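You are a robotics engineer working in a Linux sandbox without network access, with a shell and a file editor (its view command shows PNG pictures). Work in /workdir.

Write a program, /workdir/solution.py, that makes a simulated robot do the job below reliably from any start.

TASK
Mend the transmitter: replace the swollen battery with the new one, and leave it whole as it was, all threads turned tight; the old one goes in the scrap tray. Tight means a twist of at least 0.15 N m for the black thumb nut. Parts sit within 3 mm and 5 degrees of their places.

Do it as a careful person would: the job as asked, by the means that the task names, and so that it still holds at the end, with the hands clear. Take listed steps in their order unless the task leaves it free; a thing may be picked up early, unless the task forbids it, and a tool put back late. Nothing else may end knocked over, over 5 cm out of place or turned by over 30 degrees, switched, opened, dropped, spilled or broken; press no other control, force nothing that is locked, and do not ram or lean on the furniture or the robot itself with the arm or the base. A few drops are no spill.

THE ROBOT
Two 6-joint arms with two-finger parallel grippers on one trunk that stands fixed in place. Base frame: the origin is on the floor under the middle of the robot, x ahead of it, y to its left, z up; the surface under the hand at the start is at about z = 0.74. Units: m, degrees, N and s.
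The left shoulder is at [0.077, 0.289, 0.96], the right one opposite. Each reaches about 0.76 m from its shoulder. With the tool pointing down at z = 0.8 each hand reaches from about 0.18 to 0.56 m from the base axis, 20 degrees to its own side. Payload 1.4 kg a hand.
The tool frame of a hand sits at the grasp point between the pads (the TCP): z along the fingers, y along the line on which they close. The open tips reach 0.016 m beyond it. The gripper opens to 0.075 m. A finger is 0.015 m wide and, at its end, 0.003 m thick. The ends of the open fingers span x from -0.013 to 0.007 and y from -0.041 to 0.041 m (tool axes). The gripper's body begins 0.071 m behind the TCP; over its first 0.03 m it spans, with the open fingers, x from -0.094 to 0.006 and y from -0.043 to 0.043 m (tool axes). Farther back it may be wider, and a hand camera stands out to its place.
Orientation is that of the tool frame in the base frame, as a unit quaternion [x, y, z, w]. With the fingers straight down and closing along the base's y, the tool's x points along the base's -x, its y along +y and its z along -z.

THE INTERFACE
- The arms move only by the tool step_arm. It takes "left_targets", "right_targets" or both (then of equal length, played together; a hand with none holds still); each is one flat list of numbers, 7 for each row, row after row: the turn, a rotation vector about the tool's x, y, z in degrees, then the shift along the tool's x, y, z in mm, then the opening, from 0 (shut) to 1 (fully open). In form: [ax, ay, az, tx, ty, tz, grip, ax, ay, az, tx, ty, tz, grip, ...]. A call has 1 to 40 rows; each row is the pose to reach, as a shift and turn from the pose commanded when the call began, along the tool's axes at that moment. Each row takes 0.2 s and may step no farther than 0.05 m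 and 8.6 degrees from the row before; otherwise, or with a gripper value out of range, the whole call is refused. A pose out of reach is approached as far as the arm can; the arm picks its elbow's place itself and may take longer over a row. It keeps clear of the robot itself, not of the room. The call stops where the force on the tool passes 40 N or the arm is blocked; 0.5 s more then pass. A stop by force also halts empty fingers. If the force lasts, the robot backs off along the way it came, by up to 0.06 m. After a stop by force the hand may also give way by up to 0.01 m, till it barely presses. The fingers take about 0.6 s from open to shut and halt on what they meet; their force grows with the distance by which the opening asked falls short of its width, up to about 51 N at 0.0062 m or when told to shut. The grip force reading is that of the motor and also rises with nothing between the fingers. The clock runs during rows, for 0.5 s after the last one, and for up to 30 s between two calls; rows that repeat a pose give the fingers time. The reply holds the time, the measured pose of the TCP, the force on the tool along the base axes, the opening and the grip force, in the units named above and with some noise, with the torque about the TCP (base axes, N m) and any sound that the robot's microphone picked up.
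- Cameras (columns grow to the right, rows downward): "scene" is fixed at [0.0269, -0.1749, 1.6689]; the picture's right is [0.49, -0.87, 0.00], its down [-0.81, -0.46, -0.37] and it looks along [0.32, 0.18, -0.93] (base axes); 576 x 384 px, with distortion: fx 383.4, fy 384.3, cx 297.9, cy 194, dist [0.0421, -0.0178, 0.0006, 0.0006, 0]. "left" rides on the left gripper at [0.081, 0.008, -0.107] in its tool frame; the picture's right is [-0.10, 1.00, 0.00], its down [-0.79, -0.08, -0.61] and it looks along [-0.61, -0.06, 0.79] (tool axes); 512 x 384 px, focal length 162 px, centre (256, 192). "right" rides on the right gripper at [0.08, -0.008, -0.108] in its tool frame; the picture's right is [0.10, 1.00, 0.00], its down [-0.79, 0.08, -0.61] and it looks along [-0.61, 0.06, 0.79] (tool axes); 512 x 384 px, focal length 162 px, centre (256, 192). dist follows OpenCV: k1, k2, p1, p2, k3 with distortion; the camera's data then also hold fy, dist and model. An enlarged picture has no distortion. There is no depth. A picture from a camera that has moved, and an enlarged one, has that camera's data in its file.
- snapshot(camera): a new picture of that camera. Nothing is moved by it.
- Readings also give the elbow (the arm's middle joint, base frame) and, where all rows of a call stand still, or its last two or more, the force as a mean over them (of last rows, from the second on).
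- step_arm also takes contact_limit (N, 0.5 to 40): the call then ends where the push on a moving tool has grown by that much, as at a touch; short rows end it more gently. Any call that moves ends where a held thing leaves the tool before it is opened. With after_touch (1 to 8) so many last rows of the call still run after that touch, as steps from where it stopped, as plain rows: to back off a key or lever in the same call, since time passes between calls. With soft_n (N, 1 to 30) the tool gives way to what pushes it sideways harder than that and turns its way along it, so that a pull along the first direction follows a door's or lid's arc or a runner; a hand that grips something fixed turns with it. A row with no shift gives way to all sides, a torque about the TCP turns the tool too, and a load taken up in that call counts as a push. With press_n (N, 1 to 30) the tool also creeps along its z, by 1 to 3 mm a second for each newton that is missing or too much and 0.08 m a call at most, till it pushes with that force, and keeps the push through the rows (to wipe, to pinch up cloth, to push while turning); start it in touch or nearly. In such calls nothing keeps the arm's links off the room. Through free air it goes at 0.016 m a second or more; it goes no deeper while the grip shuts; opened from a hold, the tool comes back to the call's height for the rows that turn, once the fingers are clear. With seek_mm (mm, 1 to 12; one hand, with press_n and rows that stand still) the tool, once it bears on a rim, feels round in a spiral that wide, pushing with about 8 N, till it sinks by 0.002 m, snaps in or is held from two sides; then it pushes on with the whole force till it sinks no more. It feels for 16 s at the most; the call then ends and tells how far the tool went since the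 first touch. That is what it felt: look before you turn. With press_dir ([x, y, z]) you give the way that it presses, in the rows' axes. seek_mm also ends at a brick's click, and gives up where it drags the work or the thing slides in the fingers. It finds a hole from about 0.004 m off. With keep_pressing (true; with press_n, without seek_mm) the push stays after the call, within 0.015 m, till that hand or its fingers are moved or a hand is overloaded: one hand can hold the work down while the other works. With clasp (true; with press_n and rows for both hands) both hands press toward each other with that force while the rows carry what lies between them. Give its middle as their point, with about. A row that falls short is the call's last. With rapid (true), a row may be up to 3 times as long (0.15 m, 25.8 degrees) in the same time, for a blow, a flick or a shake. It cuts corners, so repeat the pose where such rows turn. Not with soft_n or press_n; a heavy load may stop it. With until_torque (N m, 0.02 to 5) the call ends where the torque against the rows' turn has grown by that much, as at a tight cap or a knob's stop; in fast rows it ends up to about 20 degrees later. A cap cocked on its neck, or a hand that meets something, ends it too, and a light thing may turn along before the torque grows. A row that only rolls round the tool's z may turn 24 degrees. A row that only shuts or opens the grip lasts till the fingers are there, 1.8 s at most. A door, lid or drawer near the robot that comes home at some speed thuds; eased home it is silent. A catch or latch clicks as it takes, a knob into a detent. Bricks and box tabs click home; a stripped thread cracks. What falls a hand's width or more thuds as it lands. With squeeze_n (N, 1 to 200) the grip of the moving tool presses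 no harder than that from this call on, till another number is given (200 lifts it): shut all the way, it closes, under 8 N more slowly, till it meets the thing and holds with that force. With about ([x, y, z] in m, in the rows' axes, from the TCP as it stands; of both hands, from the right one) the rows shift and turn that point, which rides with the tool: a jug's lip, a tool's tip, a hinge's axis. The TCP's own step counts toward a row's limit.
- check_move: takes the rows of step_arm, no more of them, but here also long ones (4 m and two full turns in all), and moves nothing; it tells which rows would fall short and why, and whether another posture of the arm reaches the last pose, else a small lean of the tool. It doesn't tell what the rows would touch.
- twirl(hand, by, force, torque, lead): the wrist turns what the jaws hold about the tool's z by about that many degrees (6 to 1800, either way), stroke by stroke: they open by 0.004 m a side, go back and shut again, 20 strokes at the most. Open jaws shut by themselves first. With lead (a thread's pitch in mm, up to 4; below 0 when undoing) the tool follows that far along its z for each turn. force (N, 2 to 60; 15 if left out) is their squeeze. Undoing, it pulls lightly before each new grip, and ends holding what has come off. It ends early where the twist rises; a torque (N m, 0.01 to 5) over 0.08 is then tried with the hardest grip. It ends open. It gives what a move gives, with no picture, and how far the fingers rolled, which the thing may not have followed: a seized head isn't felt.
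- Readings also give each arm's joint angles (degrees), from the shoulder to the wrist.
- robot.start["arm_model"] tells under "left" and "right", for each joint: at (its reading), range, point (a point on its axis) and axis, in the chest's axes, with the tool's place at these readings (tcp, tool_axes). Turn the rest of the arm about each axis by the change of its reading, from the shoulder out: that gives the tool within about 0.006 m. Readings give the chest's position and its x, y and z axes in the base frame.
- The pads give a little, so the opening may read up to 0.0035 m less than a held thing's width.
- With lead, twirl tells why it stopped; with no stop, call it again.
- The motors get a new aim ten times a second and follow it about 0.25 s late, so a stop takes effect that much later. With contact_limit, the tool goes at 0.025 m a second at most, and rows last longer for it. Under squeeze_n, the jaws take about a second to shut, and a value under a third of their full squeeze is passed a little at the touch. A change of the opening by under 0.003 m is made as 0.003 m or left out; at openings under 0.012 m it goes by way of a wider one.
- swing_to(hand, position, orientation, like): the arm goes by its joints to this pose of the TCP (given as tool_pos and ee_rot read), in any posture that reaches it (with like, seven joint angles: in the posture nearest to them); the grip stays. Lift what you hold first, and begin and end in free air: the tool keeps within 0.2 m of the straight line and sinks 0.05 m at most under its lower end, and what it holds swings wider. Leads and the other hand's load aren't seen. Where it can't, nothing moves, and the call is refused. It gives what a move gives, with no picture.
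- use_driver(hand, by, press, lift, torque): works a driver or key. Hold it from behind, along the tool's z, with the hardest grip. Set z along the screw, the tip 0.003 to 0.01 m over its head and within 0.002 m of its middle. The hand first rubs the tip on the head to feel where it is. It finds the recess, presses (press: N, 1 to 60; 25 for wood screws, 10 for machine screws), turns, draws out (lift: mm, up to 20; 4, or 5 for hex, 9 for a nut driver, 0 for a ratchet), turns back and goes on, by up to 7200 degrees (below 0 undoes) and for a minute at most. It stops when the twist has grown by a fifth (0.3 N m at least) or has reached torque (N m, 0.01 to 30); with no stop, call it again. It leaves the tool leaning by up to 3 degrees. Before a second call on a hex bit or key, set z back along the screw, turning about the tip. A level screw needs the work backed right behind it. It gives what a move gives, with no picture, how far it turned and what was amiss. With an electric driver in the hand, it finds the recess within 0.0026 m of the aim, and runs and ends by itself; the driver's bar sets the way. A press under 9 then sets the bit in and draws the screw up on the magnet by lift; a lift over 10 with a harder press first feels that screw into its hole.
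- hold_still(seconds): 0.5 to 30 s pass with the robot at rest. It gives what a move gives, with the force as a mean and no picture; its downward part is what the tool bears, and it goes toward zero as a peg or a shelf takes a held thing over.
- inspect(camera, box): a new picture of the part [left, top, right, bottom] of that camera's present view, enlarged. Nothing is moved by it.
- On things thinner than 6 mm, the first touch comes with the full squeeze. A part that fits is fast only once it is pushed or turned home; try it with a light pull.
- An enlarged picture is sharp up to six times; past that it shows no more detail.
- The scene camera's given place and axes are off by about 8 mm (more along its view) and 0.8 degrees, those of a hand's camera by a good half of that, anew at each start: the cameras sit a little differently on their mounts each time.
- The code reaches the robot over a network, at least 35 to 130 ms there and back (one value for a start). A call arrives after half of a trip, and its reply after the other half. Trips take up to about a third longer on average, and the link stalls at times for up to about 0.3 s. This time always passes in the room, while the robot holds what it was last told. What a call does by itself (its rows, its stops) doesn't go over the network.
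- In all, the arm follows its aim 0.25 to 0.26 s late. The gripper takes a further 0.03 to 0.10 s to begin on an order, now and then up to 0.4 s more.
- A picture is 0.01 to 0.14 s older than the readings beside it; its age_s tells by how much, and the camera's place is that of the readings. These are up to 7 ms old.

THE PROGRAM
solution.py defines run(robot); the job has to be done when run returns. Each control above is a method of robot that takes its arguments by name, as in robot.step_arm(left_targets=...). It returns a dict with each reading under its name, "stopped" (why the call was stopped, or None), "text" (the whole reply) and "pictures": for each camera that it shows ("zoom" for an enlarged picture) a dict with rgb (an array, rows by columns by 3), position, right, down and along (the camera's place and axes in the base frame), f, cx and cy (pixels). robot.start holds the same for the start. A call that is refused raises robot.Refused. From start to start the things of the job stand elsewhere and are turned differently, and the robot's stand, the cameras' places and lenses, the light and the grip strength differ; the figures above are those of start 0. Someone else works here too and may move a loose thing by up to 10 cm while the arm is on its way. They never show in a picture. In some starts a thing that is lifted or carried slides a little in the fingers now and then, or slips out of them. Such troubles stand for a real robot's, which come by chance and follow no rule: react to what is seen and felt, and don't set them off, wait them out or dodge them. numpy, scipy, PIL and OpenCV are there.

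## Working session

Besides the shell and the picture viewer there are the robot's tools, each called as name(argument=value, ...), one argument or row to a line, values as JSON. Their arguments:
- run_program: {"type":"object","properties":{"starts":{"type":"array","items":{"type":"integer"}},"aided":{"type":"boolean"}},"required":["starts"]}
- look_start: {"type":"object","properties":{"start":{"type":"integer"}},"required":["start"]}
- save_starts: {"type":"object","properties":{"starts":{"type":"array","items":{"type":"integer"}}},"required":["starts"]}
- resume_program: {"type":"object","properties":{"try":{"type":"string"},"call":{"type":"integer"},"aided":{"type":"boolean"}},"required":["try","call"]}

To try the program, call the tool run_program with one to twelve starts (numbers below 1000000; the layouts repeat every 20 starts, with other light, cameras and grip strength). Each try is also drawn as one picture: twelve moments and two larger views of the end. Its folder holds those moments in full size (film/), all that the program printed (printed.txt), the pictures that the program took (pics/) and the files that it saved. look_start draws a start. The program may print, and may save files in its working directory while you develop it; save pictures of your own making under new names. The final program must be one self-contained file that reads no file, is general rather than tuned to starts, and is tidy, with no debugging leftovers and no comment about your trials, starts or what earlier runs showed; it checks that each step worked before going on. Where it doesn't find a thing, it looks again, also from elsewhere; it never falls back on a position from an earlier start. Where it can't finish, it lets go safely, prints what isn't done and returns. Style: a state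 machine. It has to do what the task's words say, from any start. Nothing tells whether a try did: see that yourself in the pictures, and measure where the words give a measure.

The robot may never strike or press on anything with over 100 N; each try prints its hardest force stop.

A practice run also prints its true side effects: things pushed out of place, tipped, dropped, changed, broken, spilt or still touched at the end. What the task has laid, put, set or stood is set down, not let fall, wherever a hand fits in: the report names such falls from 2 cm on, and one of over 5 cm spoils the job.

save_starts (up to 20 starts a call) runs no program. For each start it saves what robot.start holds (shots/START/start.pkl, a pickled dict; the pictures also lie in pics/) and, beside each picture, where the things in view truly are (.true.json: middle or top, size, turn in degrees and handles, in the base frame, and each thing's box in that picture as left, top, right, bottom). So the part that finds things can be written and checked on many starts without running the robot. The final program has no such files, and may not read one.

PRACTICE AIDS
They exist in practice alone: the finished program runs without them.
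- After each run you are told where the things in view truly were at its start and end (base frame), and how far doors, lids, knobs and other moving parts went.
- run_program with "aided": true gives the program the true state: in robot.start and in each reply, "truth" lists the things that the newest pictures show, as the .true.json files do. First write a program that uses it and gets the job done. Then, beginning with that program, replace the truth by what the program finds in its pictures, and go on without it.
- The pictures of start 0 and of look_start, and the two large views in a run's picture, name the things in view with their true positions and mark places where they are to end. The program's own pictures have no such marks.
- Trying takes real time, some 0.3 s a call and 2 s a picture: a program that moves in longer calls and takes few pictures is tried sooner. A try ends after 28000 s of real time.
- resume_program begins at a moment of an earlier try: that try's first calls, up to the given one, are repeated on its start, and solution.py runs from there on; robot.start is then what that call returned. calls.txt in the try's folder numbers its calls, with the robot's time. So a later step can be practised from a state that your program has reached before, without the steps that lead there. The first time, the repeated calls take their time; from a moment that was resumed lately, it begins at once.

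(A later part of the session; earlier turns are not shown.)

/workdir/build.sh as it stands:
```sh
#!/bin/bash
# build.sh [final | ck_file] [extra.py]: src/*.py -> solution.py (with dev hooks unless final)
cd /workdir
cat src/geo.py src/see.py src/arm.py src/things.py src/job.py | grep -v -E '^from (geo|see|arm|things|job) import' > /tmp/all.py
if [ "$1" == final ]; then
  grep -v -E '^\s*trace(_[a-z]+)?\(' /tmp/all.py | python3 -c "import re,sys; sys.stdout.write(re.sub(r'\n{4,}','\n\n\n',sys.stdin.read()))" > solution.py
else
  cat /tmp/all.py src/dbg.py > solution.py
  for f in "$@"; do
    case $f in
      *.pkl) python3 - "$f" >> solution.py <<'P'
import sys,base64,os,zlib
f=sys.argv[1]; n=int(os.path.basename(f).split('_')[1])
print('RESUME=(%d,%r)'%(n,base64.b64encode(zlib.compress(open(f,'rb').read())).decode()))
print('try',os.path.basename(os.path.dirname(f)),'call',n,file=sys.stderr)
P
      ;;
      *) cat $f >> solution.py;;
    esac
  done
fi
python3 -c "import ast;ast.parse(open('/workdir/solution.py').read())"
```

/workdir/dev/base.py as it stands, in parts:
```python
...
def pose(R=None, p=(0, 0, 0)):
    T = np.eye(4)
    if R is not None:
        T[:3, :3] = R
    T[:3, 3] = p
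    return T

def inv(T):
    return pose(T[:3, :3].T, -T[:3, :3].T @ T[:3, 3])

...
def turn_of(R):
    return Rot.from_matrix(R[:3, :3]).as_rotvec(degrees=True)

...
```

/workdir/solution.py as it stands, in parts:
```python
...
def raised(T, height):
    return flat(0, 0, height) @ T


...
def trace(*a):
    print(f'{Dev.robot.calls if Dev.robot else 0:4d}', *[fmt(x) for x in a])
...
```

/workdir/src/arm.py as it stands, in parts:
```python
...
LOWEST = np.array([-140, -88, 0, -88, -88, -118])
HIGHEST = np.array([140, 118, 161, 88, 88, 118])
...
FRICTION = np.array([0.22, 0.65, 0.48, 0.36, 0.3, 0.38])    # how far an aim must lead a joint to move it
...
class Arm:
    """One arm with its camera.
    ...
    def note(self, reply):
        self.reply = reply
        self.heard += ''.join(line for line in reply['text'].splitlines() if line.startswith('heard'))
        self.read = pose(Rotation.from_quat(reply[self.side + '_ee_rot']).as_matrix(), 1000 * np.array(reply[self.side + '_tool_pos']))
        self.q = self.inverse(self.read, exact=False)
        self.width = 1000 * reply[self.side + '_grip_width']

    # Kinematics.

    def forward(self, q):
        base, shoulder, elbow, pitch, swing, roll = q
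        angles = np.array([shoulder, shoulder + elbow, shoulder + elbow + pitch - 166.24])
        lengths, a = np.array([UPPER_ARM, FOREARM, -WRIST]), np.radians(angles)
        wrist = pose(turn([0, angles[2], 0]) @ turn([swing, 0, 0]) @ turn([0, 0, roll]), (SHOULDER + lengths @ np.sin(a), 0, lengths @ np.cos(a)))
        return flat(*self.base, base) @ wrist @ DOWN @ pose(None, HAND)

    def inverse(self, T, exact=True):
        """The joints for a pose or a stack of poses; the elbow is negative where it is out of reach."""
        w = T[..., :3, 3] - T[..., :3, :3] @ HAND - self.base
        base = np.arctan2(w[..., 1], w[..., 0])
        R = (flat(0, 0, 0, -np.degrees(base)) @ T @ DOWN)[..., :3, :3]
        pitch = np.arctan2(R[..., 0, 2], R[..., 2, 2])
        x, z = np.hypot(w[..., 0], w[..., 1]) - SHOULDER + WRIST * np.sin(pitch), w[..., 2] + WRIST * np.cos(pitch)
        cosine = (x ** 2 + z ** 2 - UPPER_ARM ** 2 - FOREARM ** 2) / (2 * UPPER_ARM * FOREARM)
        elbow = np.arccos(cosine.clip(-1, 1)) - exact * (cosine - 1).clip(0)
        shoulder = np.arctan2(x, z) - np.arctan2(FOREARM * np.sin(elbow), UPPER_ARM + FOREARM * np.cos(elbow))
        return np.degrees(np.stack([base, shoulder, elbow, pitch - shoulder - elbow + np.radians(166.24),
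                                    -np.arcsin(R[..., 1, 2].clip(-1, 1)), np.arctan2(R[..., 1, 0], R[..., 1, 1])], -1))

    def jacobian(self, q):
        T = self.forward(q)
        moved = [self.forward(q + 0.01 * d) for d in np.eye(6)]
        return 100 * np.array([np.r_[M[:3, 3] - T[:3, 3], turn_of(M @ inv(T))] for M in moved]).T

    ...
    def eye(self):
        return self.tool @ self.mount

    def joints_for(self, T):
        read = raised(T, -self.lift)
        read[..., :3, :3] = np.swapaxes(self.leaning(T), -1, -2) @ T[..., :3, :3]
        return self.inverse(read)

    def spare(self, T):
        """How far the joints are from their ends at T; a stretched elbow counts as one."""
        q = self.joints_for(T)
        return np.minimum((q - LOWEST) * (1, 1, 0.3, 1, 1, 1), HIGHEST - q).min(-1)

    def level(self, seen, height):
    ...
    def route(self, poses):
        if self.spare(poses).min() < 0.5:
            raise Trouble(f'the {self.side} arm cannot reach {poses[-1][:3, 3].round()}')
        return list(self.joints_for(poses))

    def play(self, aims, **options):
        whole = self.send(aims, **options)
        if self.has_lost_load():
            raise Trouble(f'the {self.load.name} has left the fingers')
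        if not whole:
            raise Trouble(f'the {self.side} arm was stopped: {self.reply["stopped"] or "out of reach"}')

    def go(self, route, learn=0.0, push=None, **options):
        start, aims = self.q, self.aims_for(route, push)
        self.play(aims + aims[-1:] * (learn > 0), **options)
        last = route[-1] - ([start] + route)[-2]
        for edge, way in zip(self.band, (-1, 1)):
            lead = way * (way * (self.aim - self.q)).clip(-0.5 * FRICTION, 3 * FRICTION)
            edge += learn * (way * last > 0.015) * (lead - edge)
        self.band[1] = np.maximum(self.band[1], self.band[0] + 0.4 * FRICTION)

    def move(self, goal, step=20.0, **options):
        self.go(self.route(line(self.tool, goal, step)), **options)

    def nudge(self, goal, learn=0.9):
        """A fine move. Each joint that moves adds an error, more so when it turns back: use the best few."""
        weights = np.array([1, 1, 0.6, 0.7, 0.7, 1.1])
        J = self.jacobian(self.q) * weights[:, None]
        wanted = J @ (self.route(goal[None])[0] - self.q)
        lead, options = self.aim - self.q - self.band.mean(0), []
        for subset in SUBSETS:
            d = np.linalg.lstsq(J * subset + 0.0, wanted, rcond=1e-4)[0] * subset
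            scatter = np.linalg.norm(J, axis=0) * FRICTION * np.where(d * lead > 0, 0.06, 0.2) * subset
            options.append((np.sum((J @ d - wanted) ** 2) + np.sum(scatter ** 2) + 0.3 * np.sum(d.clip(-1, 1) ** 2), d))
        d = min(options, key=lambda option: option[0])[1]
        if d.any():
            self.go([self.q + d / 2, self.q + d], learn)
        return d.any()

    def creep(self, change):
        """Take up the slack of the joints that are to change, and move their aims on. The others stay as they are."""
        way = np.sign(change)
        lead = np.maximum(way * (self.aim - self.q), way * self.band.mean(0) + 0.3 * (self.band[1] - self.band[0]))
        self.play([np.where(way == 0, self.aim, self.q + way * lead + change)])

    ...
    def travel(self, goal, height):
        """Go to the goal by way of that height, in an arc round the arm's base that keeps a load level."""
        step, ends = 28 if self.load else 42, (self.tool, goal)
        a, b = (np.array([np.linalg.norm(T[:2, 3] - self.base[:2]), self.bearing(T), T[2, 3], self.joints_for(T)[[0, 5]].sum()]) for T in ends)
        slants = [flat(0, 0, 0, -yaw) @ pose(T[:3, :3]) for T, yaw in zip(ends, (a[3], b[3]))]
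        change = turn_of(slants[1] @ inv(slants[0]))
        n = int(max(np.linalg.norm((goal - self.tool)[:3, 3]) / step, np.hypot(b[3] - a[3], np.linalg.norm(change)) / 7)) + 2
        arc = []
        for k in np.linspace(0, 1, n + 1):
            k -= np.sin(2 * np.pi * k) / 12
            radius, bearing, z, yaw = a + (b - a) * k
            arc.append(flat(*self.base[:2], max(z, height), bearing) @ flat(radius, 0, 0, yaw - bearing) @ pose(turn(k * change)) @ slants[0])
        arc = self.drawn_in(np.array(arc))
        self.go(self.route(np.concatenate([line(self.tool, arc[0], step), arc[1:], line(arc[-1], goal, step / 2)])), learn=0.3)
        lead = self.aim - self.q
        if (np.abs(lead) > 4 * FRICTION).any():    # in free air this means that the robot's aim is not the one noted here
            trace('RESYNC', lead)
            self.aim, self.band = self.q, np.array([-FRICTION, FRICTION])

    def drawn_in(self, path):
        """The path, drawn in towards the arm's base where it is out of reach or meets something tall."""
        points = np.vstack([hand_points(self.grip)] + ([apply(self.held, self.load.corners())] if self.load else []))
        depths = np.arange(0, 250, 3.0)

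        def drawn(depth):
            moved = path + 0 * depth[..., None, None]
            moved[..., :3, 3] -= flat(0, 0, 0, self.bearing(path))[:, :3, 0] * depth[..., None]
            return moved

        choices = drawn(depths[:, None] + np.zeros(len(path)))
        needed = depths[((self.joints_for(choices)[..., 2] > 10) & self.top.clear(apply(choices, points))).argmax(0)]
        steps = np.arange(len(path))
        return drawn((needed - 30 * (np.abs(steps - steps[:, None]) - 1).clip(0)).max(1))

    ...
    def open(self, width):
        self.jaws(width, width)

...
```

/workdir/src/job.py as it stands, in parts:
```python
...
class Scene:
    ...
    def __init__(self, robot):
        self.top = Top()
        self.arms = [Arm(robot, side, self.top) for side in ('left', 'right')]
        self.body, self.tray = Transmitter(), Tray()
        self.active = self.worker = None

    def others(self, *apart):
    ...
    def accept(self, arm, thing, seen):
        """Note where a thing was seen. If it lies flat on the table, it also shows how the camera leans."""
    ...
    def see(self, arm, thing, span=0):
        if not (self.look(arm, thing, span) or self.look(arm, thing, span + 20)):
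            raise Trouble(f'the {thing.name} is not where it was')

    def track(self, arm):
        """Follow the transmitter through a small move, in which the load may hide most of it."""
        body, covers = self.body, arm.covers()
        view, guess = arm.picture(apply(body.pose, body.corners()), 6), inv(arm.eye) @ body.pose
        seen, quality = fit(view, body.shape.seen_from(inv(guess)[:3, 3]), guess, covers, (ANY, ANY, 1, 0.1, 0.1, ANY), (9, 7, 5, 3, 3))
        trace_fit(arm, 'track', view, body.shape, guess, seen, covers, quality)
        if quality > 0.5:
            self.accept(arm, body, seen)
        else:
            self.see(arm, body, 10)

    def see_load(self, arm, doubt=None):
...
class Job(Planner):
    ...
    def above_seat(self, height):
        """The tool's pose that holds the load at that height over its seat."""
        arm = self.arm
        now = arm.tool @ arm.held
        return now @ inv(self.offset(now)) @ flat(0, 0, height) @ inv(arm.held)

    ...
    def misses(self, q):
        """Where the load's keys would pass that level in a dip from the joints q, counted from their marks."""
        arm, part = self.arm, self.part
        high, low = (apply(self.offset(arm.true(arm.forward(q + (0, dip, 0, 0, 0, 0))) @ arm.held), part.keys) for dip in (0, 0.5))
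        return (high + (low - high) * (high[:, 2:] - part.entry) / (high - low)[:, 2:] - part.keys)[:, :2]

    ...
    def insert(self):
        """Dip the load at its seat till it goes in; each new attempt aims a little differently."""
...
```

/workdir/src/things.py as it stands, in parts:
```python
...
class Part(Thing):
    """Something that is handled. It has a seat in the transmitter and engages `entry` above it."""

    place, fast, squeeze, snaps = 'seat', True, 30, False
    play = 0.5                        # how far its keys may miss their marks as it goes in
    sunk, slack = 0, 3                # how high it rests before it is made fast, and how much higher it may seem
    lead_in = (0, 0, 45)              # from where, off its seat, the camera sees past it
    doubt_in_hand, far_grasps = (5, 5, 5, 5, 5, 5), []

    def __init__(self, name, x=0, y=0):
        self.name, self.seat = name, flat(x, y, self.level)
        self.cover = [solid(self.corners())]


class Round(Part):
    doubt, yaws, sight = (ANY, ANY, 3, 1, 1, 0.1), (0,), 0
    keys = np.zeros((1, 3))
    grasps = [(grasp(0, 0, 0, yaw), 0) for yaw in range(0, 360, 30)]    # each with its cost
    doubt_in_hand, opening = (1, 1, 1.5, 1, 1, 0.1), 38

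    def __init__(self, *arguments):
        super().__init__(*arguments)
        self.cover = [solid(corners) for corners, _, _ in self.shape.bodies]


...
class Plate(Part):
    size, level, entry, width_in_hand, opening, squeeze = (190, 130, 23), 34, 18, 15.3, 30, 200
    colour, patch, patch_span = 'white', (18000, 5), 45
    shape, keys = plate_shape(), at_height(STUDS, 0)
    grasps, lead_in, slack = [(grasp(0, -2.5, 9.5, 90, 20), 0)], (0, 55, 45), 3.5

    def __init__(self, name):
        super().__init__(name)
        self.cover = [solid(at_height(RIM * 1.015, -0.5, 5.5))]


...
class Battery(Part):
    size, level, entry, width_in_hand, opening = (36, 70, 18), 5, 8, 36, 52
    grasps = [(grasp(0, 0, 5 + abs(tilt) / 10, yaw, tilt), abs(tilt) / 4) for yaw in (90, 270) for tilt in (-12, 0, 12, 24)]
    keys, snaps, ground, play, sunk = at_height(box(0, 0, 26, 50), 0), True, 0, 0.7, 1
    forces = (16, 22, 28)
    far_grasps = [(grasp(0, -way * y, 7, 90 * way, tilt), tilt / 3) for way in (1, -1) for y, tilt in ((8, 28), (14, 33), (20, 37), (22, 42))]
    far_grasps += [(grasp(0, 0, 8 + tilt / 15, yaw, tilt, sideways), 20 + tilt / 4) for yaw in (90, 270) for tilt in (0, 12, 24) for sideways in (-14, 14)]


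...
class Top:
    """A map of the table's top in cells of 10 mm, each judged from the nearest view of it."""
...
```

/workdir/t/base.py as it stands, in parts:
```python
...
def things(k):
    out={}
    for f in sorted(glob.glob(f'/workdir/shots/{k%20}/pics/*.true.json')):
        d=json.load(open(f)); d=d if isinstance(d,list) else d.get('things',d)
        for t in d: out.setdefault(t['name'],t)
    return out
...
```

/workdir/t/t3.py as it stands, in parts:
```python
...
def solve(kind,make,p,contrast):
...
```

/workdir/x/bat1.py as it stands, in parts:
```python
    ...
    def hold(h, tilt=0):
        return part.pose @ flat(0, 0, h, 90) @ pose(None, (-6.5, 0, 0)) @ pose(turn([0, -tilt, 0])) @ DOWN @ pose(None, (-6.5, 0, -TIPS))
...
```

```bash
cd /workdir && sed -n 381,740p src/job.py; cat src/dbg.py x/stop.py
```

```text
            print('The battery is changed and the transmitter is whole.')

    def recover(self):
        """Get clear of the work, and see how things stand."""
        arm = self.active
        if arm.has_lost_load():
            part, arm.load = arm.load, None
            part.place, part.pose = 'loose', flat(*(arm.tool @ arm.held)[:2, 3], TABLE)
        if not arm.load:
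            arm.open(min(OPEN, max(arm.grip, arm.width + 12)))
        arm.move(arm.drawn_in(raised(arm.tool, max(0, CRUISE - arm.tool[2, 3]))[None])[0], 10)
        if self.worker is None:
            return self.prepare
        if arm.load:
            self.to, self.targets = 'table', self.goals(arm, self.part, 'table')
            return self.carry
        self.overlook(self.worker)
        return self.plan

    # Fetching a part.

    def plan(self):
        self.errands += 1
        if self.errands > 60:
            return self.finish
        if not self.to_do():
            self.bench = self.home
            moved = gap(self.body.pose, self.home) > 30 or abs(yaw_of(inv(self.home) @ self.body.pose)) > 15
            return self.slide if moved else self.finish
        self.part, to = self.to_do()[0]
        if self.part.place == to == 'seat' and self.part.snaps:
            self.arm, self.grip, self.to = self.worker, self.fingertips(self.part), to
        else:
            self.arm, self.grip, self.to, self.targets = self.choose(self.part, to)
        self.route = None
        return self.approach

    def approach(self):
        arm, part, before = self.arm, self.part, self.part.pose
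        self.use(arm)
        pushing = part.place == self.to == 'seat' and part.snaps
        arm.grip, arm.heard = 0 if pushing else part.opening, ''
        arm.travel(arm.drawn_in((part.pose @ self.grip @ back(part.size[2] + 25))[None])[0], CRUISE)
        thing = self.body if part.place == 'seat' else part
        if not self.look(arm, thing, 30):
            self.search(arm, thing)
            return self.plan
        if gap(before, part.pose) > 25 or arm.spare(part.pose @ self.grip) < 4:
            return self.plan
        if part.place == 'seat' and isinstance(part, Nut):
            arm.move(part.pose @ self.grip @ back(5), 10)
            return self.screw if self.to == 'seat' else self.unscrew
        return self.push if pushing else self.pry if part.fast and part.snaps else self.pick

    def reach(self, arm, thing, grip, above, ground=None):
        """Lower the open fingers round a thing from that far above, to the ground if its height is given, and shut them."""
        arm.move(thing.pose @ grip @ back(above + 4), 12)
        self.see(arm, self.body if thing.place == 'seat' else thing)
        goal = thing.pose @ grip
        arm.settle(goal @ back(above + 4), 1.5)
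        if ground is not None:
            goal = raised(goal, ground + 4 - apply(grip, (0, 0, TIPS))[2])
        arm.move(goal, 6)
        arm.settle(goal, 1.2)
        if ground is not None and not arm.touch_down(12):
            raise Trouble(f'the fingers meet no ground beside the {thing.name}')
        arm.shut(thing)

    def take(self, T):
        """Note that the fingers hold the part, which is at T."""
        arm, part = self.arm, self.part
        arm.load, arm.held, part.place, part.fast = part, inv(arm.tool) @ T, 'hand', False

    def pick(self):
        arm, part = self.arm, self.part
        if isinstance(part, Round):
            self.reach(arm, part, self.grip, part.size[2], 0)
            self.take(arm.tool @ inv(self.grip))
            self.see_load(arm, (5, 1, 0.3, 1, 1, 0.1))
        else:
            self.reach(arm, part, self.grip, part.size[2])
            self.take(part.pose)
        return self.lift

    def lift(self):
        arm, part = self.arm, self.part
        host = self.inside(arm.tool @ arm.held)
        arm.move(raised(arm.tool, part.entry + 8), 4)
        self.see_load(arm)
        if host is self.body and part is not self.body.plate:
            self.see(arm, self.body, 6)
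            if self.offset(arm.tool @ arm.held)[2, 3] < 4:
                arm.touch_down(40)
                arm.load, part.place, part.fast = None, 'seat', True
                raise Trouble(f'the {part.name} sticks in the housing')
        return self.carry

    def pry(self):
        """Lever a part out of its push fit: the fingertips bear on the transmitter, so that it stays down."""
        arm, part = self.arm, self.part
        self.reach(arm, part, self.grip @ pose(None, (5, 0, 0)), part.size[2], part.ground)
        start, held = arm.tool, inv(arm.tool) @ part.pose
        for tilt in (3, 7, 12, 18):
            if 'pop' not in arm.heard:
                arm.move(start @ pose(None, (-5, 0, 0)) @ pose(turn([0, -tilt, 0])) @ pose(None, (5, 0, 0)), push=down(3))
        if 'pop' not in arm.heard:
            raise Trouble(f'the {part.name} does not come out')
        arm.move(raised(arm.tool, 5))
        self.take(flat(*(arm.tool @ held)[:3, 3], yaw_of(part.pose)))
        return self.lift

    def stroke(self, way):
        """The joints for one turn of the hand on the nut, corrected by a look at both ends and the middle."""
        arm, nut, routes = self.arm, self.part, []
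        yaws = arm.bearing(nut.pose) + way * STROKE

        def poses(yaws):
            return flat(*nut.pose[:3, 3], yaws) @ grasp(0, 0, 5, 0)

        for k in (12, 6, 0):
            arm.go(arm.route(poses(np.linspace(arm.q[0] + arm.q[5], yaws[k], 8))), learn=0.3, rapid=True)
            self.see(arm, self.body, 6)
            routes.append(arm.route(poses(yaws)))
        weights = [np.interp(np.arange(13), (0, 6, 12), row) for row in np.eye(3)[::-1]]
        return list(np.einsum('rk,rkj->kj', weights, routes))

    def grip_nut(self, way):
        """Take the nut at the start of a stroke. The stroke is measured anew when the nut has strayed from it."""
        arm, nut = self.arm, self.part
        if self.route is not None:
            arm.go(self.route[::-1][np.abs(np.array(self.route)[::-1, 5] - arm.q[5]).argmin():], rapid=True)
            self.see(arm, self.body, 6)
            trace('stray', gap(arm.true(arm.forward(self.route[0])), nut.pose), gap(arm.tool, nut.pose))
        if self.route is None or gap(arm.true(arm.forward(self.route[0])), nut.pose) > 2.5:
            self.route = self.stroke(way)
        if gap(arm.tool, nut.pose) > 2.5:
            arm.settle(arm.true(arm.forward(self.route[0])), 2)
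        arm.shut(nut)

    def unscrew(self):
        """One stroke. From the turn on where the thread may end, a light lift tells whether the nut is free."""
        arm, nut = self.arm, self.part
        self.grip_nut(1)
        start = arm.q[5]
        whole = arm.send(arm.aims_for(self.route[1:]), rapid=True)
        nut.turned += abs(arm.q[5] - start)
        if whole and nut.turned > nut.full_turn:
            self.see(arm, self.body, 6)
            low = arm.tool[2, 3]
            arm.move(raised(arm.tool, 6), 3)
            self.see(arm, self.body, 6)
            rise = arm.tool[2, 3] - low
            trace('rise', rise)
            if rise > 3:
                self.take(raised(nut.pose, nut.sunk + rise))
                return self.lift
            arm.go(self.route[-1:])
        arm.open(nut.opening)
        if nut.turned > 2 * nut.full_turn:
            raise Trouble('the nut does not come off')
        return self.unscrew

    # Delivering it.

    def carry(self):
        arm, part = self.arm, self.part
        self.use(arm)
        poses, costs = self.targets
        if self.to == 'table' and part.spot is not None and self.puts(arm, part, 'table', (part.spot, 0), inv(arm.held)) < np.inf:
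            poses, costs = part.spot[None], np.zeros(1)
        costs = self.puts(arm, part, self.to, (poses, costs), inv(arm.held)) + np.abs(arm.joints_for(poses @ inv(arm.held))[:, 5] - arm.q[5]) / 40
        if costs.min(initial=np.inf) == np.inf:
            raise Trouble(f'the {part.name} cannot be brought to the {self.to} in this grasp')
        self.goal = poses[costs.argmin()].copy()
        above = self.goal @ pose(None, part.lead_in if self.to == 'seat' else (0, 0, 35))
        arm.travel(arm.drawn_in((above @ inv(arm.held))[None])[0], CRUISE)
        self.see_load(arm)
        host = {'seat': self.body, 'tray': self.tray}.get(self.to)
        if host:
            before = host.pose
            if not self.look(arm, host, 30):
                self.search(arm, host)
            if gap(before, host.pose) > 25 or self.active is not arm or gap(arm.tool @ arm.held, above) > 100:
                self.targets = self.goals(arm, part, self.to)
                return self.carry
        return self.insert if self.to == 'seat' else self.set_down

    def set_down(self):
        arm, part = self.arm, self.part
        if self.to == 'tray':
            self.goal[:2, 3] = self.tray.pose[:2, 3]
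        arm.move(raised(self.goal, 7) @ inv(arm.held), 10)
        if not arm.touch_down(30):
            raise Trouble(f'the {part.name} meets no ground')
        trace('ground', (arm.tool @ arm.held)[2, 3] - self.goal[2, 3])
        if (arm.tool @ arm.held)[2, 3] > self.goal[2, 3] + 10:
            self.top.block(apply(self.goal, part.dots()))
            part.spot = None
            raise Trouble(f'something lies under the {part.name}')
        return self.release

    def offset(self, T):
        """The part's pose T in the frame of its seat; a round part may be turned any way."""
        T = inv(self.body.pose @ self.part.seat) @ T
        return T @ flat(0, 0, 0, -yaw_of(T)) if isinstance(self.part, Round) else T

    def above_seat(self, height):
        """The tool's pose that holds the load at that height over its seat."""
        arm = self.arm
        now = arm.tool @ arm.held
        return now @ inv(self.offset(now)) @ flat(0, 0, height) @ inv(arm.held)

    def heights(self):
        """How high the load's keys are over the level at which they engage."""
        return apply(self.offset(self.arm.tool @ self.arm.held), self.part.keys)[:, 2] - self.part.entry

    def misses(self, q):
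        """Where the load's keys would pass that level in a dip from the joints q, counted from their marks."""
        arm, part = self.arm, self.part
        high, low = (apply(self.offset(arm.true(arm.forward(q + (0, dip, 0, 0, 0, 0))) @ arm.held), part.keys) for dip in (0, 0.5))
        return (high + (low - high) * (high[:, 2:] - part.entry) / (high - low)[:, 2:] - part.keys)[:, :2]

    def align(self, bias):
        """Bring the load just over its seat. The last millimetres are the wrist's, a joint at a time where that will do."""
        arm, part = self.arm, self.part
        for _ in range(14):
            self.track(arm)
            miss, heights = self.misses(arm.q) - bias, self.heights()
            trace('align', self.offset(arm.tool @ arm.held), 'miss', miss.ravel(), 'h', heights)
            if np.abs(miss).max() > 4 or tilt_of(self.offset(arm.tool @ arm.held)) > 1.6 or not 0.5 < heights.min() < 6:
                arm.move(self.above_seat(part.entry + 3), 6, learn=0.3)
            elif np.linalg.norm(miss, axis=1).max() < part.play:
                return
            else:
                steps = np.diag([0.1, 0.1, 0.4]) @ np.eye(6)[3:]
                effects = np.array([(self.misses(arm.q + step) - bias - miss).ravel() for step in steps])
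                shares = np.linalg.lstsq(effects.T, -miss.ravel(), rcond=None)[0]
                gains = np.abs(shares) * np.abs(effects).max(1)
                arm.creep(0.7 * (shares * (gains >= min(0.6 * part.play, gains.max()))) @ steps)

    def insert(self):
        """Dip the load at its seat till it goes in; each new attempt aims a little differently."""
        arm, part = self.arm, self.part
        arm.move(self.above_seat(part.entry + 10), 10, learn=0.3)
        for attempt in range(10):
            if not self.see_load(arm):
                raise Trouble(f'the {part.name} is not made out in the fingers')
            self.align(turn([0, 0, 137.5 * attempt])[:2, 0] * 0.45 * np.sqrt(max(0, attempt - 1)))
            trace_look(self)
            arm.dip(self.heights().max() + 3.5)
            self.see_load(arm)
            self.track(arm)
            trace('dipped', self.offset(arm.tool @ arm.held), self.heights())
            trace_look(self)
            if self.heights().max() < -1.5:
                arm.move(self.above_seat(max(part.entry - 6, part.sunk + 1)), 3)
                for _ in range(3):
                    arm.touch_down(part.entry + 3)
                    self.track(arm)
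                    trace('sunk', self.offset(arm.tool @ arm.held))
                    trace_look(self)
                    if self.offset(arm.tool @ arm.held)[2, 3] < part.sunk + part.slack:
                        return self.press if part.snaps else self.release
            arm.move(raised(arm.tool, 3 - self.heights().min()), 4)
        raise Trouble(f'the {part.name} does not go in')

    def push(self):
        """Set the shut fingertips on a part that lies in its seat."""
        arm, part = self.arm, self.part
        arm.move(part.pose @ self.grip @ back(8), 10)
        self.see(arm, self.body, 6)
        arm.settle(part.pose @ self.grip @ back(8), 1.5)
        if not arm.touch_down(20):
            raise Trouble(f'the fingers do not meet the {part.name}')
        return self.press

    def press(self):
        """Push a part home, harder each time, till its snap is heard."""
        arm, part = self.arm, self.part
        for force in part.forces:
            if 'snap' not in arm.heard:
                arm.press(force)
                trace_look(self)
        part.fast = 'snap' in arm.heard
        return self.release

    def release(self):
        arm, part = self.arm, self.part
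        if arm.load:
            part.pose, arm.load, part.spot = arm.tool @ arm.held, None, None
            arm.open(part.opening)
        part.place = 'seat' if part.fast else 'loose'
        arm.move(arm.tool @ back(part.size[2] + 12), 10)
        if not part.fast:
            self.review(part)
        return self.plan

    def review(self, part):
        """Look where a part has come to lie, and name its place."""
        arm, body = self.arm, self.body
        if self.inside(part.pose) is body:
            relative = inv(body.pose) @ part.pose
            if part is not body.plate:
                self.see(arm, body)
            part.pose = body.pose @ relative
            seen = self.measure(arm, part, body.pose @ raised(part.seat, part.sunk), (2, 2, 2, 1, 1, part.doubt[5]))
            off = None if seen is None else self.offset(arm.eye @ seen)
            trace('review', off)
            trace_truth(part.name[-5:])
            if seen is not None and np.linalg.norm(off[:2, 3]) < 2.5 and off[2, 3] < part.sunk + 2.5 and np.linalg.norm(turn_of(off)) < 3:
                part.place, part.pose = 'seat', body.pose @ part.seat
                part.fast = not part.snaps and not isinstance(part, Nut)
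                return
        self.see(arm, part, 6)
        if self.inside(part.pose) is self.tray:
            part.place = 'tray'

    def screw(self):
        """One stroke, which ends early when the nut begins to bear."""
        arm, nut = self.arm, self.part
        self.grip_nut(-1)
        start = arm.q[5]
        whole = arm.send(arm.aims_for(self.route[1:], down(2)), rapid=True, until_torque=0.12)
        nut.turned -= abs(arm.q[5] - start)
        trace('screwed', nut.turned, arm.twist())
        trace_look(self)
        bears = not whole or arm.twist() > 0.1
        arm.open(nut.opening)
        if nut.turned < -nut.full_turn:
            raise Trouble('the nut does not bite')
        return self.tighten if bears else self.screw

    def tighten(self):
        """Turn the nut in short steps till the wrist feels it tight, and see that it is down on the plate."""
        arm, nut = self.arm, self.part
        self.grip_nut(-1)
        for a, b in zip(self.route[:6], self.route[1:]):
            for q in ((a + b) / 2, b):
                if not nut.fast and arm.send(arm.aims_for([q], down(3))):
                    trace('twist', arm.twist())
                    nut.fast = arm.twist() > TIGHT
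        arm.open(nut.opening)
        if not nut.fast:
            return self.screw
        arm.move(arm.tool @ back(20), 10)
        self.see(arm, self.body, 6)
        seen = self.measure(arm, nut, nut.pose, (0.2, 0.2, 5, 1, 1, 0.1))
        trace('nut height', None if seen is None else self.offset(arm.eye @ seen))
        trace_truth('nut')
        if seen is None or self.offset(arm.eye @ seen)[2, 3] > 2:
            nut.fast = False
            raise Trouble('the nut is not down on the plate')
        return self.plan
import io, base64, traceback, pickle, time
np.set_printoptions(precision=1, suppress=True, linewidth=220)
RESUME = None
class Dev:
    robot = None; n = 0; truth = []; logs = []
def fmt(x):
    if isinstance(x, np.ndarray) and x.shape == (4, 4): return f'[{x[0,3]:.1f} {x[1,3]:.1f} {x[2,3]:.1f} y{yaw_of(x):.1f} t{min(tilt_of(x),180-tilt_of(x)):.1f}]'
    if isinstance(x, (float, np.floating)): return f'{x:.2f}'
    return str(x)
def trace(*a):
    print(f'{Dev.robot.calls if Dev.robot else 0:4d}', *[fmt(x) for x in a])
def trace_move(a):
    r = a.reply
    print(f'{Dev.robot.calls:4d}     . {a.side[0]} t{r["time_s"]:.0f}', fmt(a.tool), 'F', np.array(r[a.side + '_ft_force']), 'Mz', r[a.side + '_wrist_torque'][2], f'w{a.width:.1f}', 'lead', np.array2string(a.aim - a.q, precision=2))
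def overlay(view, shape, T, covers, text=''):
    k = 1 if view.size[0] > 600 else 1.5
    im = cv2.resize(view.rgb, None, fx=k, fy=k, interpolation=cv2.INTER_CUBIC)[..., ::-1].copy()
    seen = shape.seen_from(inv(T)[:3, 3])
    i, uv, n = edges_in(view, seen, T, covers)
    if len(i):
        off, st = match(view, uv, n, seen.contrasts[i], 3)
        for p, o, s in zip(uv, off, st):
            cv2.circle(im, tuple(np.round(((p + 0.5) * k - 0.5) * 8).astype(int)), 9, (0, 255, 0) if abs(o) < 1.3 and s > 3 else (0, 0, 255), -1, cv2.LINE_AA, 3)
    cv2.putText(im, text, (5, im.shape[0] - 8), 0, 0.7, (0, 255, 255), 2)
    return im
def trace_fit(arm, name, view, shape, guess, T, covers, quality):
    d = inv(guess) @ T
    trace('   fit', name, f'q={quality:.2f}', 'd', d[:3, 3], turn_of(d), 'at', arm.eye @ T, 'lean', turn_of(arm.lean), f'lift {arm.lift:.1f}')
    tag = f'fit_{Dev.robot.calls:04d}_{name.replace(" ", "")}'
    cv2.imwrite(tag + '.jpg', overlay(view, shape, T, covers, f'{name} {quality:.2f}'))
    Dev.logs.append(dict(call=Dev.robot.calls, name=name, rgb=cv2.imencode('.png', view.rgb)[1], f=view.f, centre=view.centre, guess=guess, T=T, covers=covers, quality=quality, tool=arm.tool, mount=arm.mount))
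def trace_truth(*names):
    H = [t for t in Dev.truth if t['name'] == 'transmitter housing']
    S = flat(*(1000 * np.array(H[0]['centre'][:2])), 740, H[0]['yaw']) @ flat(0, -37.5, 0) if H else None
    for t in Dev.truth:
        if 'centre' in t and any(n in t['name'] for n in names):
            c = 1000 * np.array(t['centre'])
            if H and len(names) == 1 and np.abs(apply(inv(S), c)[:2]).max() > 100: continue
            print('        truth', t['name'], c, 'yaw', t['yaw'], 'tilt', t['tilt'], *(('rel', apply(inv(S), c)) if H else ()))
class Proxy:
    def __init__(self, r): self.r = r; self.start = r.start; self.Refused = r.Refused; self.calls = 0; self.t = 0
    def __getattr__(self, name):
        f = getattr(self.r, name)
        def g(**k):
            self.calls += 1; out = f(**k); self.t = out.get('time_s', self.t)
            if out.get('truth'): Dev.truth = out['truth']
            extra = [l for l in out['text'].split('\n') if l and not l.startswith(('left_', 'right_', 'chest', 'time', 'left joints', 'right joints', 'stops so'))]
            if extra and name not in ('snapshot', 'inspect'): print(f'{self.calls:4d}  ##', name, extra)
            return out
        return g
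def trace_state(job, state):
    robot = Dev.robot
    print(f'{robot.calls:4d} == {state.__name__} t={robot.t:.0f} cpu={time.process_time():.0f}', getattr(job.part, 'name', ''), job.to)
    class P(pickle.Pickler):
        def persistent_id(self, o):
            if o is robot: return 'robot'
            if isinstance(o, type) and globals().get(o.__name__) is o: return o.__name__
    for a in job.arms: a.reply = {k: v for k, v in a.reply.items() if k not in ('pictures', 'truth')}
    with open(f'ck_{robot.calls:04d}_{state.__name__}.pkl', 'wb') as f: P(f).dump((job, state.__name__))
    if STOP and STOP(job, state.__name__): raise SystemExit
STOP = None
def run(robot):
    Dev.robot = p = Proxy(robot); Dev.truth = robot.start.get('truth') or []
    try:
        if RESUME:
            class U(pickle.Unpickler):
                def persistent_load(self, k): return p if k == 'robot' else globals()[k]
            p.calls = RESUME[0]
            job, name = U(io.BytesIO(zlib.decompress(base64.b64decode(RESUME[1])))).load()
            job.run(getattr(job, START or name))
        else:
            job = Job(p); job.run(job.prepare)
    except SystemExit: print('STOPPED')
    except Exception: print(traceback.format_exc())
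    finally:
        pickle.dump(Dev.logs, open('log.pkl', 'wb'))
        print(' ' * 1500)
import zlib
START = None
def trace_survey(job, views):
    for t in (job.body, job.tray, job.body.new): trace('FOUND', t.name, t.pose)
    pickle.dump([(a.side, a.true(read) @ a.mount, cv2.imencode('.png', v.rgb)[1], a.covers()) for a, read, v in views], open('survey.pkl', 'wb'))
    cv2.imwrite('map.png', draw_map(job))
def draw_map(job, k=4):
    top = job.top
    im = np.zeros(top.bare.shape + (3,), np.uint8) + 60
    im[top.to_edge > 0] = (150, 110, 80); im[top.bare] = (220, 160, 110); im[top.white] = (200, 200, 200); im[top.to_tall == 0] = (200, 100, 220)
    im = cv2.resize(im[::-1, ::-1].copy(), None, fx=k, fy=k, interpolation=cv2.INTER_NEAREST)
    px = lambda P: np.c_[(805 - P[:, 1]) * k / 10, (995 - P[:, 0]) * k / 10].round().astype(np.int32)
    for t in (job.body, job.tray, *job.body.parts):
        for T, c in ((t.pose if t.place in ('loose', 'tray') else None, (0, 0, 0)), (t.spot, (0, 255, 255))):
            if T is not None: cv2.polylines(im, [px(apply(T, t.corners()[:4]))], True, c)
    return im
def trace_map(job): cv2.imwrite(f'map_{Dev.robot.calls:04d}.png', draw_map(job))
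def trace_look(job):
    if Dev.truth:
        job.arm.picture(); trace_truth(job.part.name.split()[0] if 'batt' in job.part.name else job.part.name[-5:])
STOP = lambda job, name: job.troubles >= 2 or job.errands > 26
```

```bash
cd /workdir && python3 - <<'P'
import re
def sub(f, a, b, n=1):
    s = open(f).read()
    assert s.count(a) >= 1, (f, a)
    assert n == 0 or s.count(a) == n, (f, a, s.count(a))
    open(f, 'w').write(s.replace(a, b))
A, J, T = 'src/arm.py', 'src/job.py', 'src/things.py'
sub(A, """        self.read = pose(Rotation.from_quat(reply[self.side + '_ee_rot']).as_matrix(), 1000 * np.array(reply[self.side + '_tool_pos']))
        self.q = self.inverse(self.read, exact=False)
        self.width = 1000 * reply[self.side + '_grip_width']
""", """        self.width = 1000 * reply[self.side + '_grip_width']
        read = pose(Rotation.from_quat(reply[self.side + '_ee_rot']).as_matrix(), 1000 * np.array(reply[self.side + '_tool_pos']))
        way = np.sign(self.base[1])
        q = np.delete(reply[self.side + '_joint angles'], 2) * (-way, 1, 1, 1, way, way) - (0, 0, 13.76, 0, 90 * way, 0)
        T, J = self.forward(q), self.jacobian(q)    # joints and pose are both rounded: blend them
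        self.q = q + np.linalg.solve(J.T @ J + np.eye(6), J.T @ np.r_[read[:3, 3] - T[:3, 3], turn_of(read @ inv(T))])
        self.read = self.forward(self.q)
""")
sub(A, "def inverse(self, T, exact=True):", "def inverse(self, T):")
sub(A, "- exact * (cosine - 1).clip(0)", "- (cosine - 1).clip(0)")
sub(A, '''    def spare(self, T):
        """How far the joints are from their ends at T; a stretched elbow counts as one."""
        q = self.joints_for(T)
        return np.minimum((q - LOWEST) * (1, 1, 0.3, 1, 1, 1), HIGHEST - q).min(-1)
''', '''    def spare(self, T, joints=slice(6)):
        """How far the joints are from their ends at T; a stretched elbow counts as one."""
        q = self.joints_for(T)
        return np.minimum((q - LOWEST) * (1, 1, 0.3, 1, 1, 1), HIGHEST - q)[..., joints].min(-1)
''')
sub(A, """        last = route[-1] - ([start] + route)[-2]
        for edge, way in zip(self.band, (-1, 1)):
            lead = way * (way * (self.aim - self.q)).clip(-0.5 * FRICTION, 3 * FRICTION)
            edge += learn * (way * last > 0.015) * (lead - edge)
        self.band[1] = np.maximum(self.band[1], self.band[0] + 0.4 * FRICTION)
""", """        last = route[-1] - ([start] + route)[-2]
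        way, middle, half = np.sign(last) * (np.abs(last) > 0.015), self.band.mean(0), (self.band[1] - self.band[0]) / 2
        surprise = learn * np.abs(way) * (self.aim - self.q - middle - way * half).clip(-3 * FRICTION, 3 * FRICTION)
        wider = (half + way * surprise / 2).clip(0.5 * FRICTION, 2 * FRICTION)
        self.band = middle + surprise + way * (half - wider) + [-wider, wider]
""")
sub(A, "def nudge(self, goal, learn=0.9):", "def nudge(self, goal, learn=0.55):")
sub(A, '''        """Take up the slack of the joints that are to change, and move their aims on. The others stay as they are."""''',
       '''        """Take up the slack of the joints that are to change, and move their aims on. The others are eased, so that they hold."""''')
sub(A, "self.play([np.where(way == 0, self.aim, self.q + way * lead + change)])", "self.play([self.q + np.where(way == 0, self.band.mean(0), way * lead + change)])")
sub(A, """        lead = self.aim - self.q
        if (np.abs(lead) > 4 * FRICTION).any():    # in free air this means that the robot's aim is not the one noted here
            trace('RESYNC', lead)
            self.aim, self.band = self.q, np.array([-FRICTION, FRICTION])
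""", "")
sub(A, "((self.joints_for(choices)[..., 2] > 10) & self.top", "((self.spare(choices, slice(1, 4)) > 3) & self.top")
sub(J, "        self.active = self.worker = None\n", "        self.active, self.worker = self.arms[1], None\n")
sub(J, '''        """Follow the transmitter through a small move, in which the load may hide most of it."""''', '''        """Follow the transmitter through a small move. False if the load hides too much of it."""''')
sub(J, """        if quality > 0.5:
            self.accept(arm, body, seen)
        else:
            self.see(arm, body, 10)
""", """        if quality > 0.36:
            self.accept(arm, body, seen)
        return quality > 0.36
""")
sub(J, """            self.track(arm)
            miss, heights = self.misses(arm.q) - bias, self.heights()""", """            if not self.track(arm):
                self.see(arm, self.body, 10)
            miss, heights = self.misses(arm.q) - bias, self.heights()""")
sub(J, """not 0.5 < heights.min() < 6:
                arm.move(self.above_seat(part.entry + 3), 6, learn=0.3)
""", """not 1.8 < heights.min() < 8:
                arm.move(self.above_seat(part.entry + 4.5), 6, learn=0.3)
                arm.creep(np.zeros(6))
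""")
sub(J, "arm.move(raised(arm.tool, 3 - self.heights().min()), 4)", "arm.move(raised(arm.tool, 4.5 - self.heights().min()), 4)\n            arm.creep(np.zeros(6))")
sub(T, "play = 0.5                        #", "play = 0.7                        #")
sub(T, "    doubt_in_hand, opening = (1, 1, 1.5, 1, 1, 0.1), 38", "    doubt_in_hand, opening, play = (1, 1, 1.5, 1, 1, 0.1), 38, 0.5")
sub(T, "(0, 55, 45), 3.5", "(0, 30, 45), 3.5")
sub(T, "True, 0, 0.7, 1", "True, 0, 0.85, 1")
P
cat t/base.py | head -60; ./build.sh x/stop.py && cat > /tmp/tq.py <<'P'
import sys, pickle
sys.path.insert(0, '/workdir')
from solution import *
class R: pass
for s in range(0, 20, 4):
    r = R(); r.start = pickle.load(open(f'/workdir/shots/{s}/start.pkl', 'rb'))
    for side in ('left', 'right'):
        a = Arm(r, side, Top())
        read = pose(Rotation.from_quat(r.start[side + '_ee_rot']).as_matrix(), 1000 * np.array(r.start[side + '_tool_pos']))
        print(s, side, (a.q - a.inverse(read)).round(3).tolist(), (a.read - read)[:3, 3].round(2).tolist())
P
python3 /tmp/tq.py
```

```text
import sys; sys.path.insert(0,'/workdir/src')
import builtins
src=''.join(l for f in ('geo','see','arm','things','job','dbg') if __import__('os').path.exists(f'/workdir/src/{f}.py') for l in open(f'/workdir/src/{f}.py') if not l.startswith(('from geo ','from see ','from arm ','from things ')))
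exec(compile(src,'all','exec'))
def sheet(ims,cols,w,path='/workdir/m.png'):
    ims=[cv2.resize(i,(w,w*3//4),interpolation=cv2.INTER_AREA) for i in ims]
    while len(ims)%cols: ims.append(ims[0]*0)
    cv2.imwrite(path,np.vstack([np.hstack(ims[i:i+cols]) for i in range(0,len(ims),cols)]))
def logged(e):
    v=View.__new__(View); v.rgb=cv2.imdecode(e['rgb'],1); v.f=e['f']; v.centre=e['centre']; v.size=np.array(v.rgb.shape[1::-1]); v.blurs={}
    return v
import json,glob
def things(k):
    out={}
    for f in sorted(glob.glob(f'/workdir/shots/{k%20}/pics/*.true.json')):
        d=json.load(open(f)); d=d if isinstance(d,list) else d.get('things',d)
        for t in d: out.setdefault(t['name'],t)
    return out
def true_pose(k,name):
    d=things(k).get(name)
    return d and flat(d['centre'][0]*1000,d['centre'][1]*1000,740,d['yaw'])
0 left [0.003, -0.105, 0.128, -0.127, -0.001, 0.008] [-0.01, 0.02, -0.02]
0 right [-0.002, 0.063, -0.068, 0.066, 0.014, 0.051] [0.02, 0.0, 0.01]
4 left [0.024, -0.074, 0.081, -0.08, -0.036, 0.016] [-0.02, 0.01, -0.0]
4 right [0.009, 0.013, -0.02, 0.024, -0.016, -0.019] [-0.02, 0.0, 0.01]
8 left [-0.005, -0.03, 0.029, -0.03, 0.011, 0.004] [-0.01, 0.01, -0.01]
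8 right [-0.012, -0.003, 0.008, -0.011, 0.024, 0.01] [0.01, 0.01, -0.01]
12 left [0.039, -0.012, 0.013, -0.014, -0.059, -0.059] [0.0, 0.02, -0.01]
12 right [-0.015, 0.037, -0.048, 0.049, 0.033, 0.002] [-0.0, -0.0, 0.01]
16 left [-0.003, 0.068, -0.078, 0.082, 0.007, 0.007] [0.0, -0.0, 0.03]
16 right [-0.019, 0.006, -0.005, 0.007, 0.036, -0.006] [-0.0, 0.01, 0.01]
```

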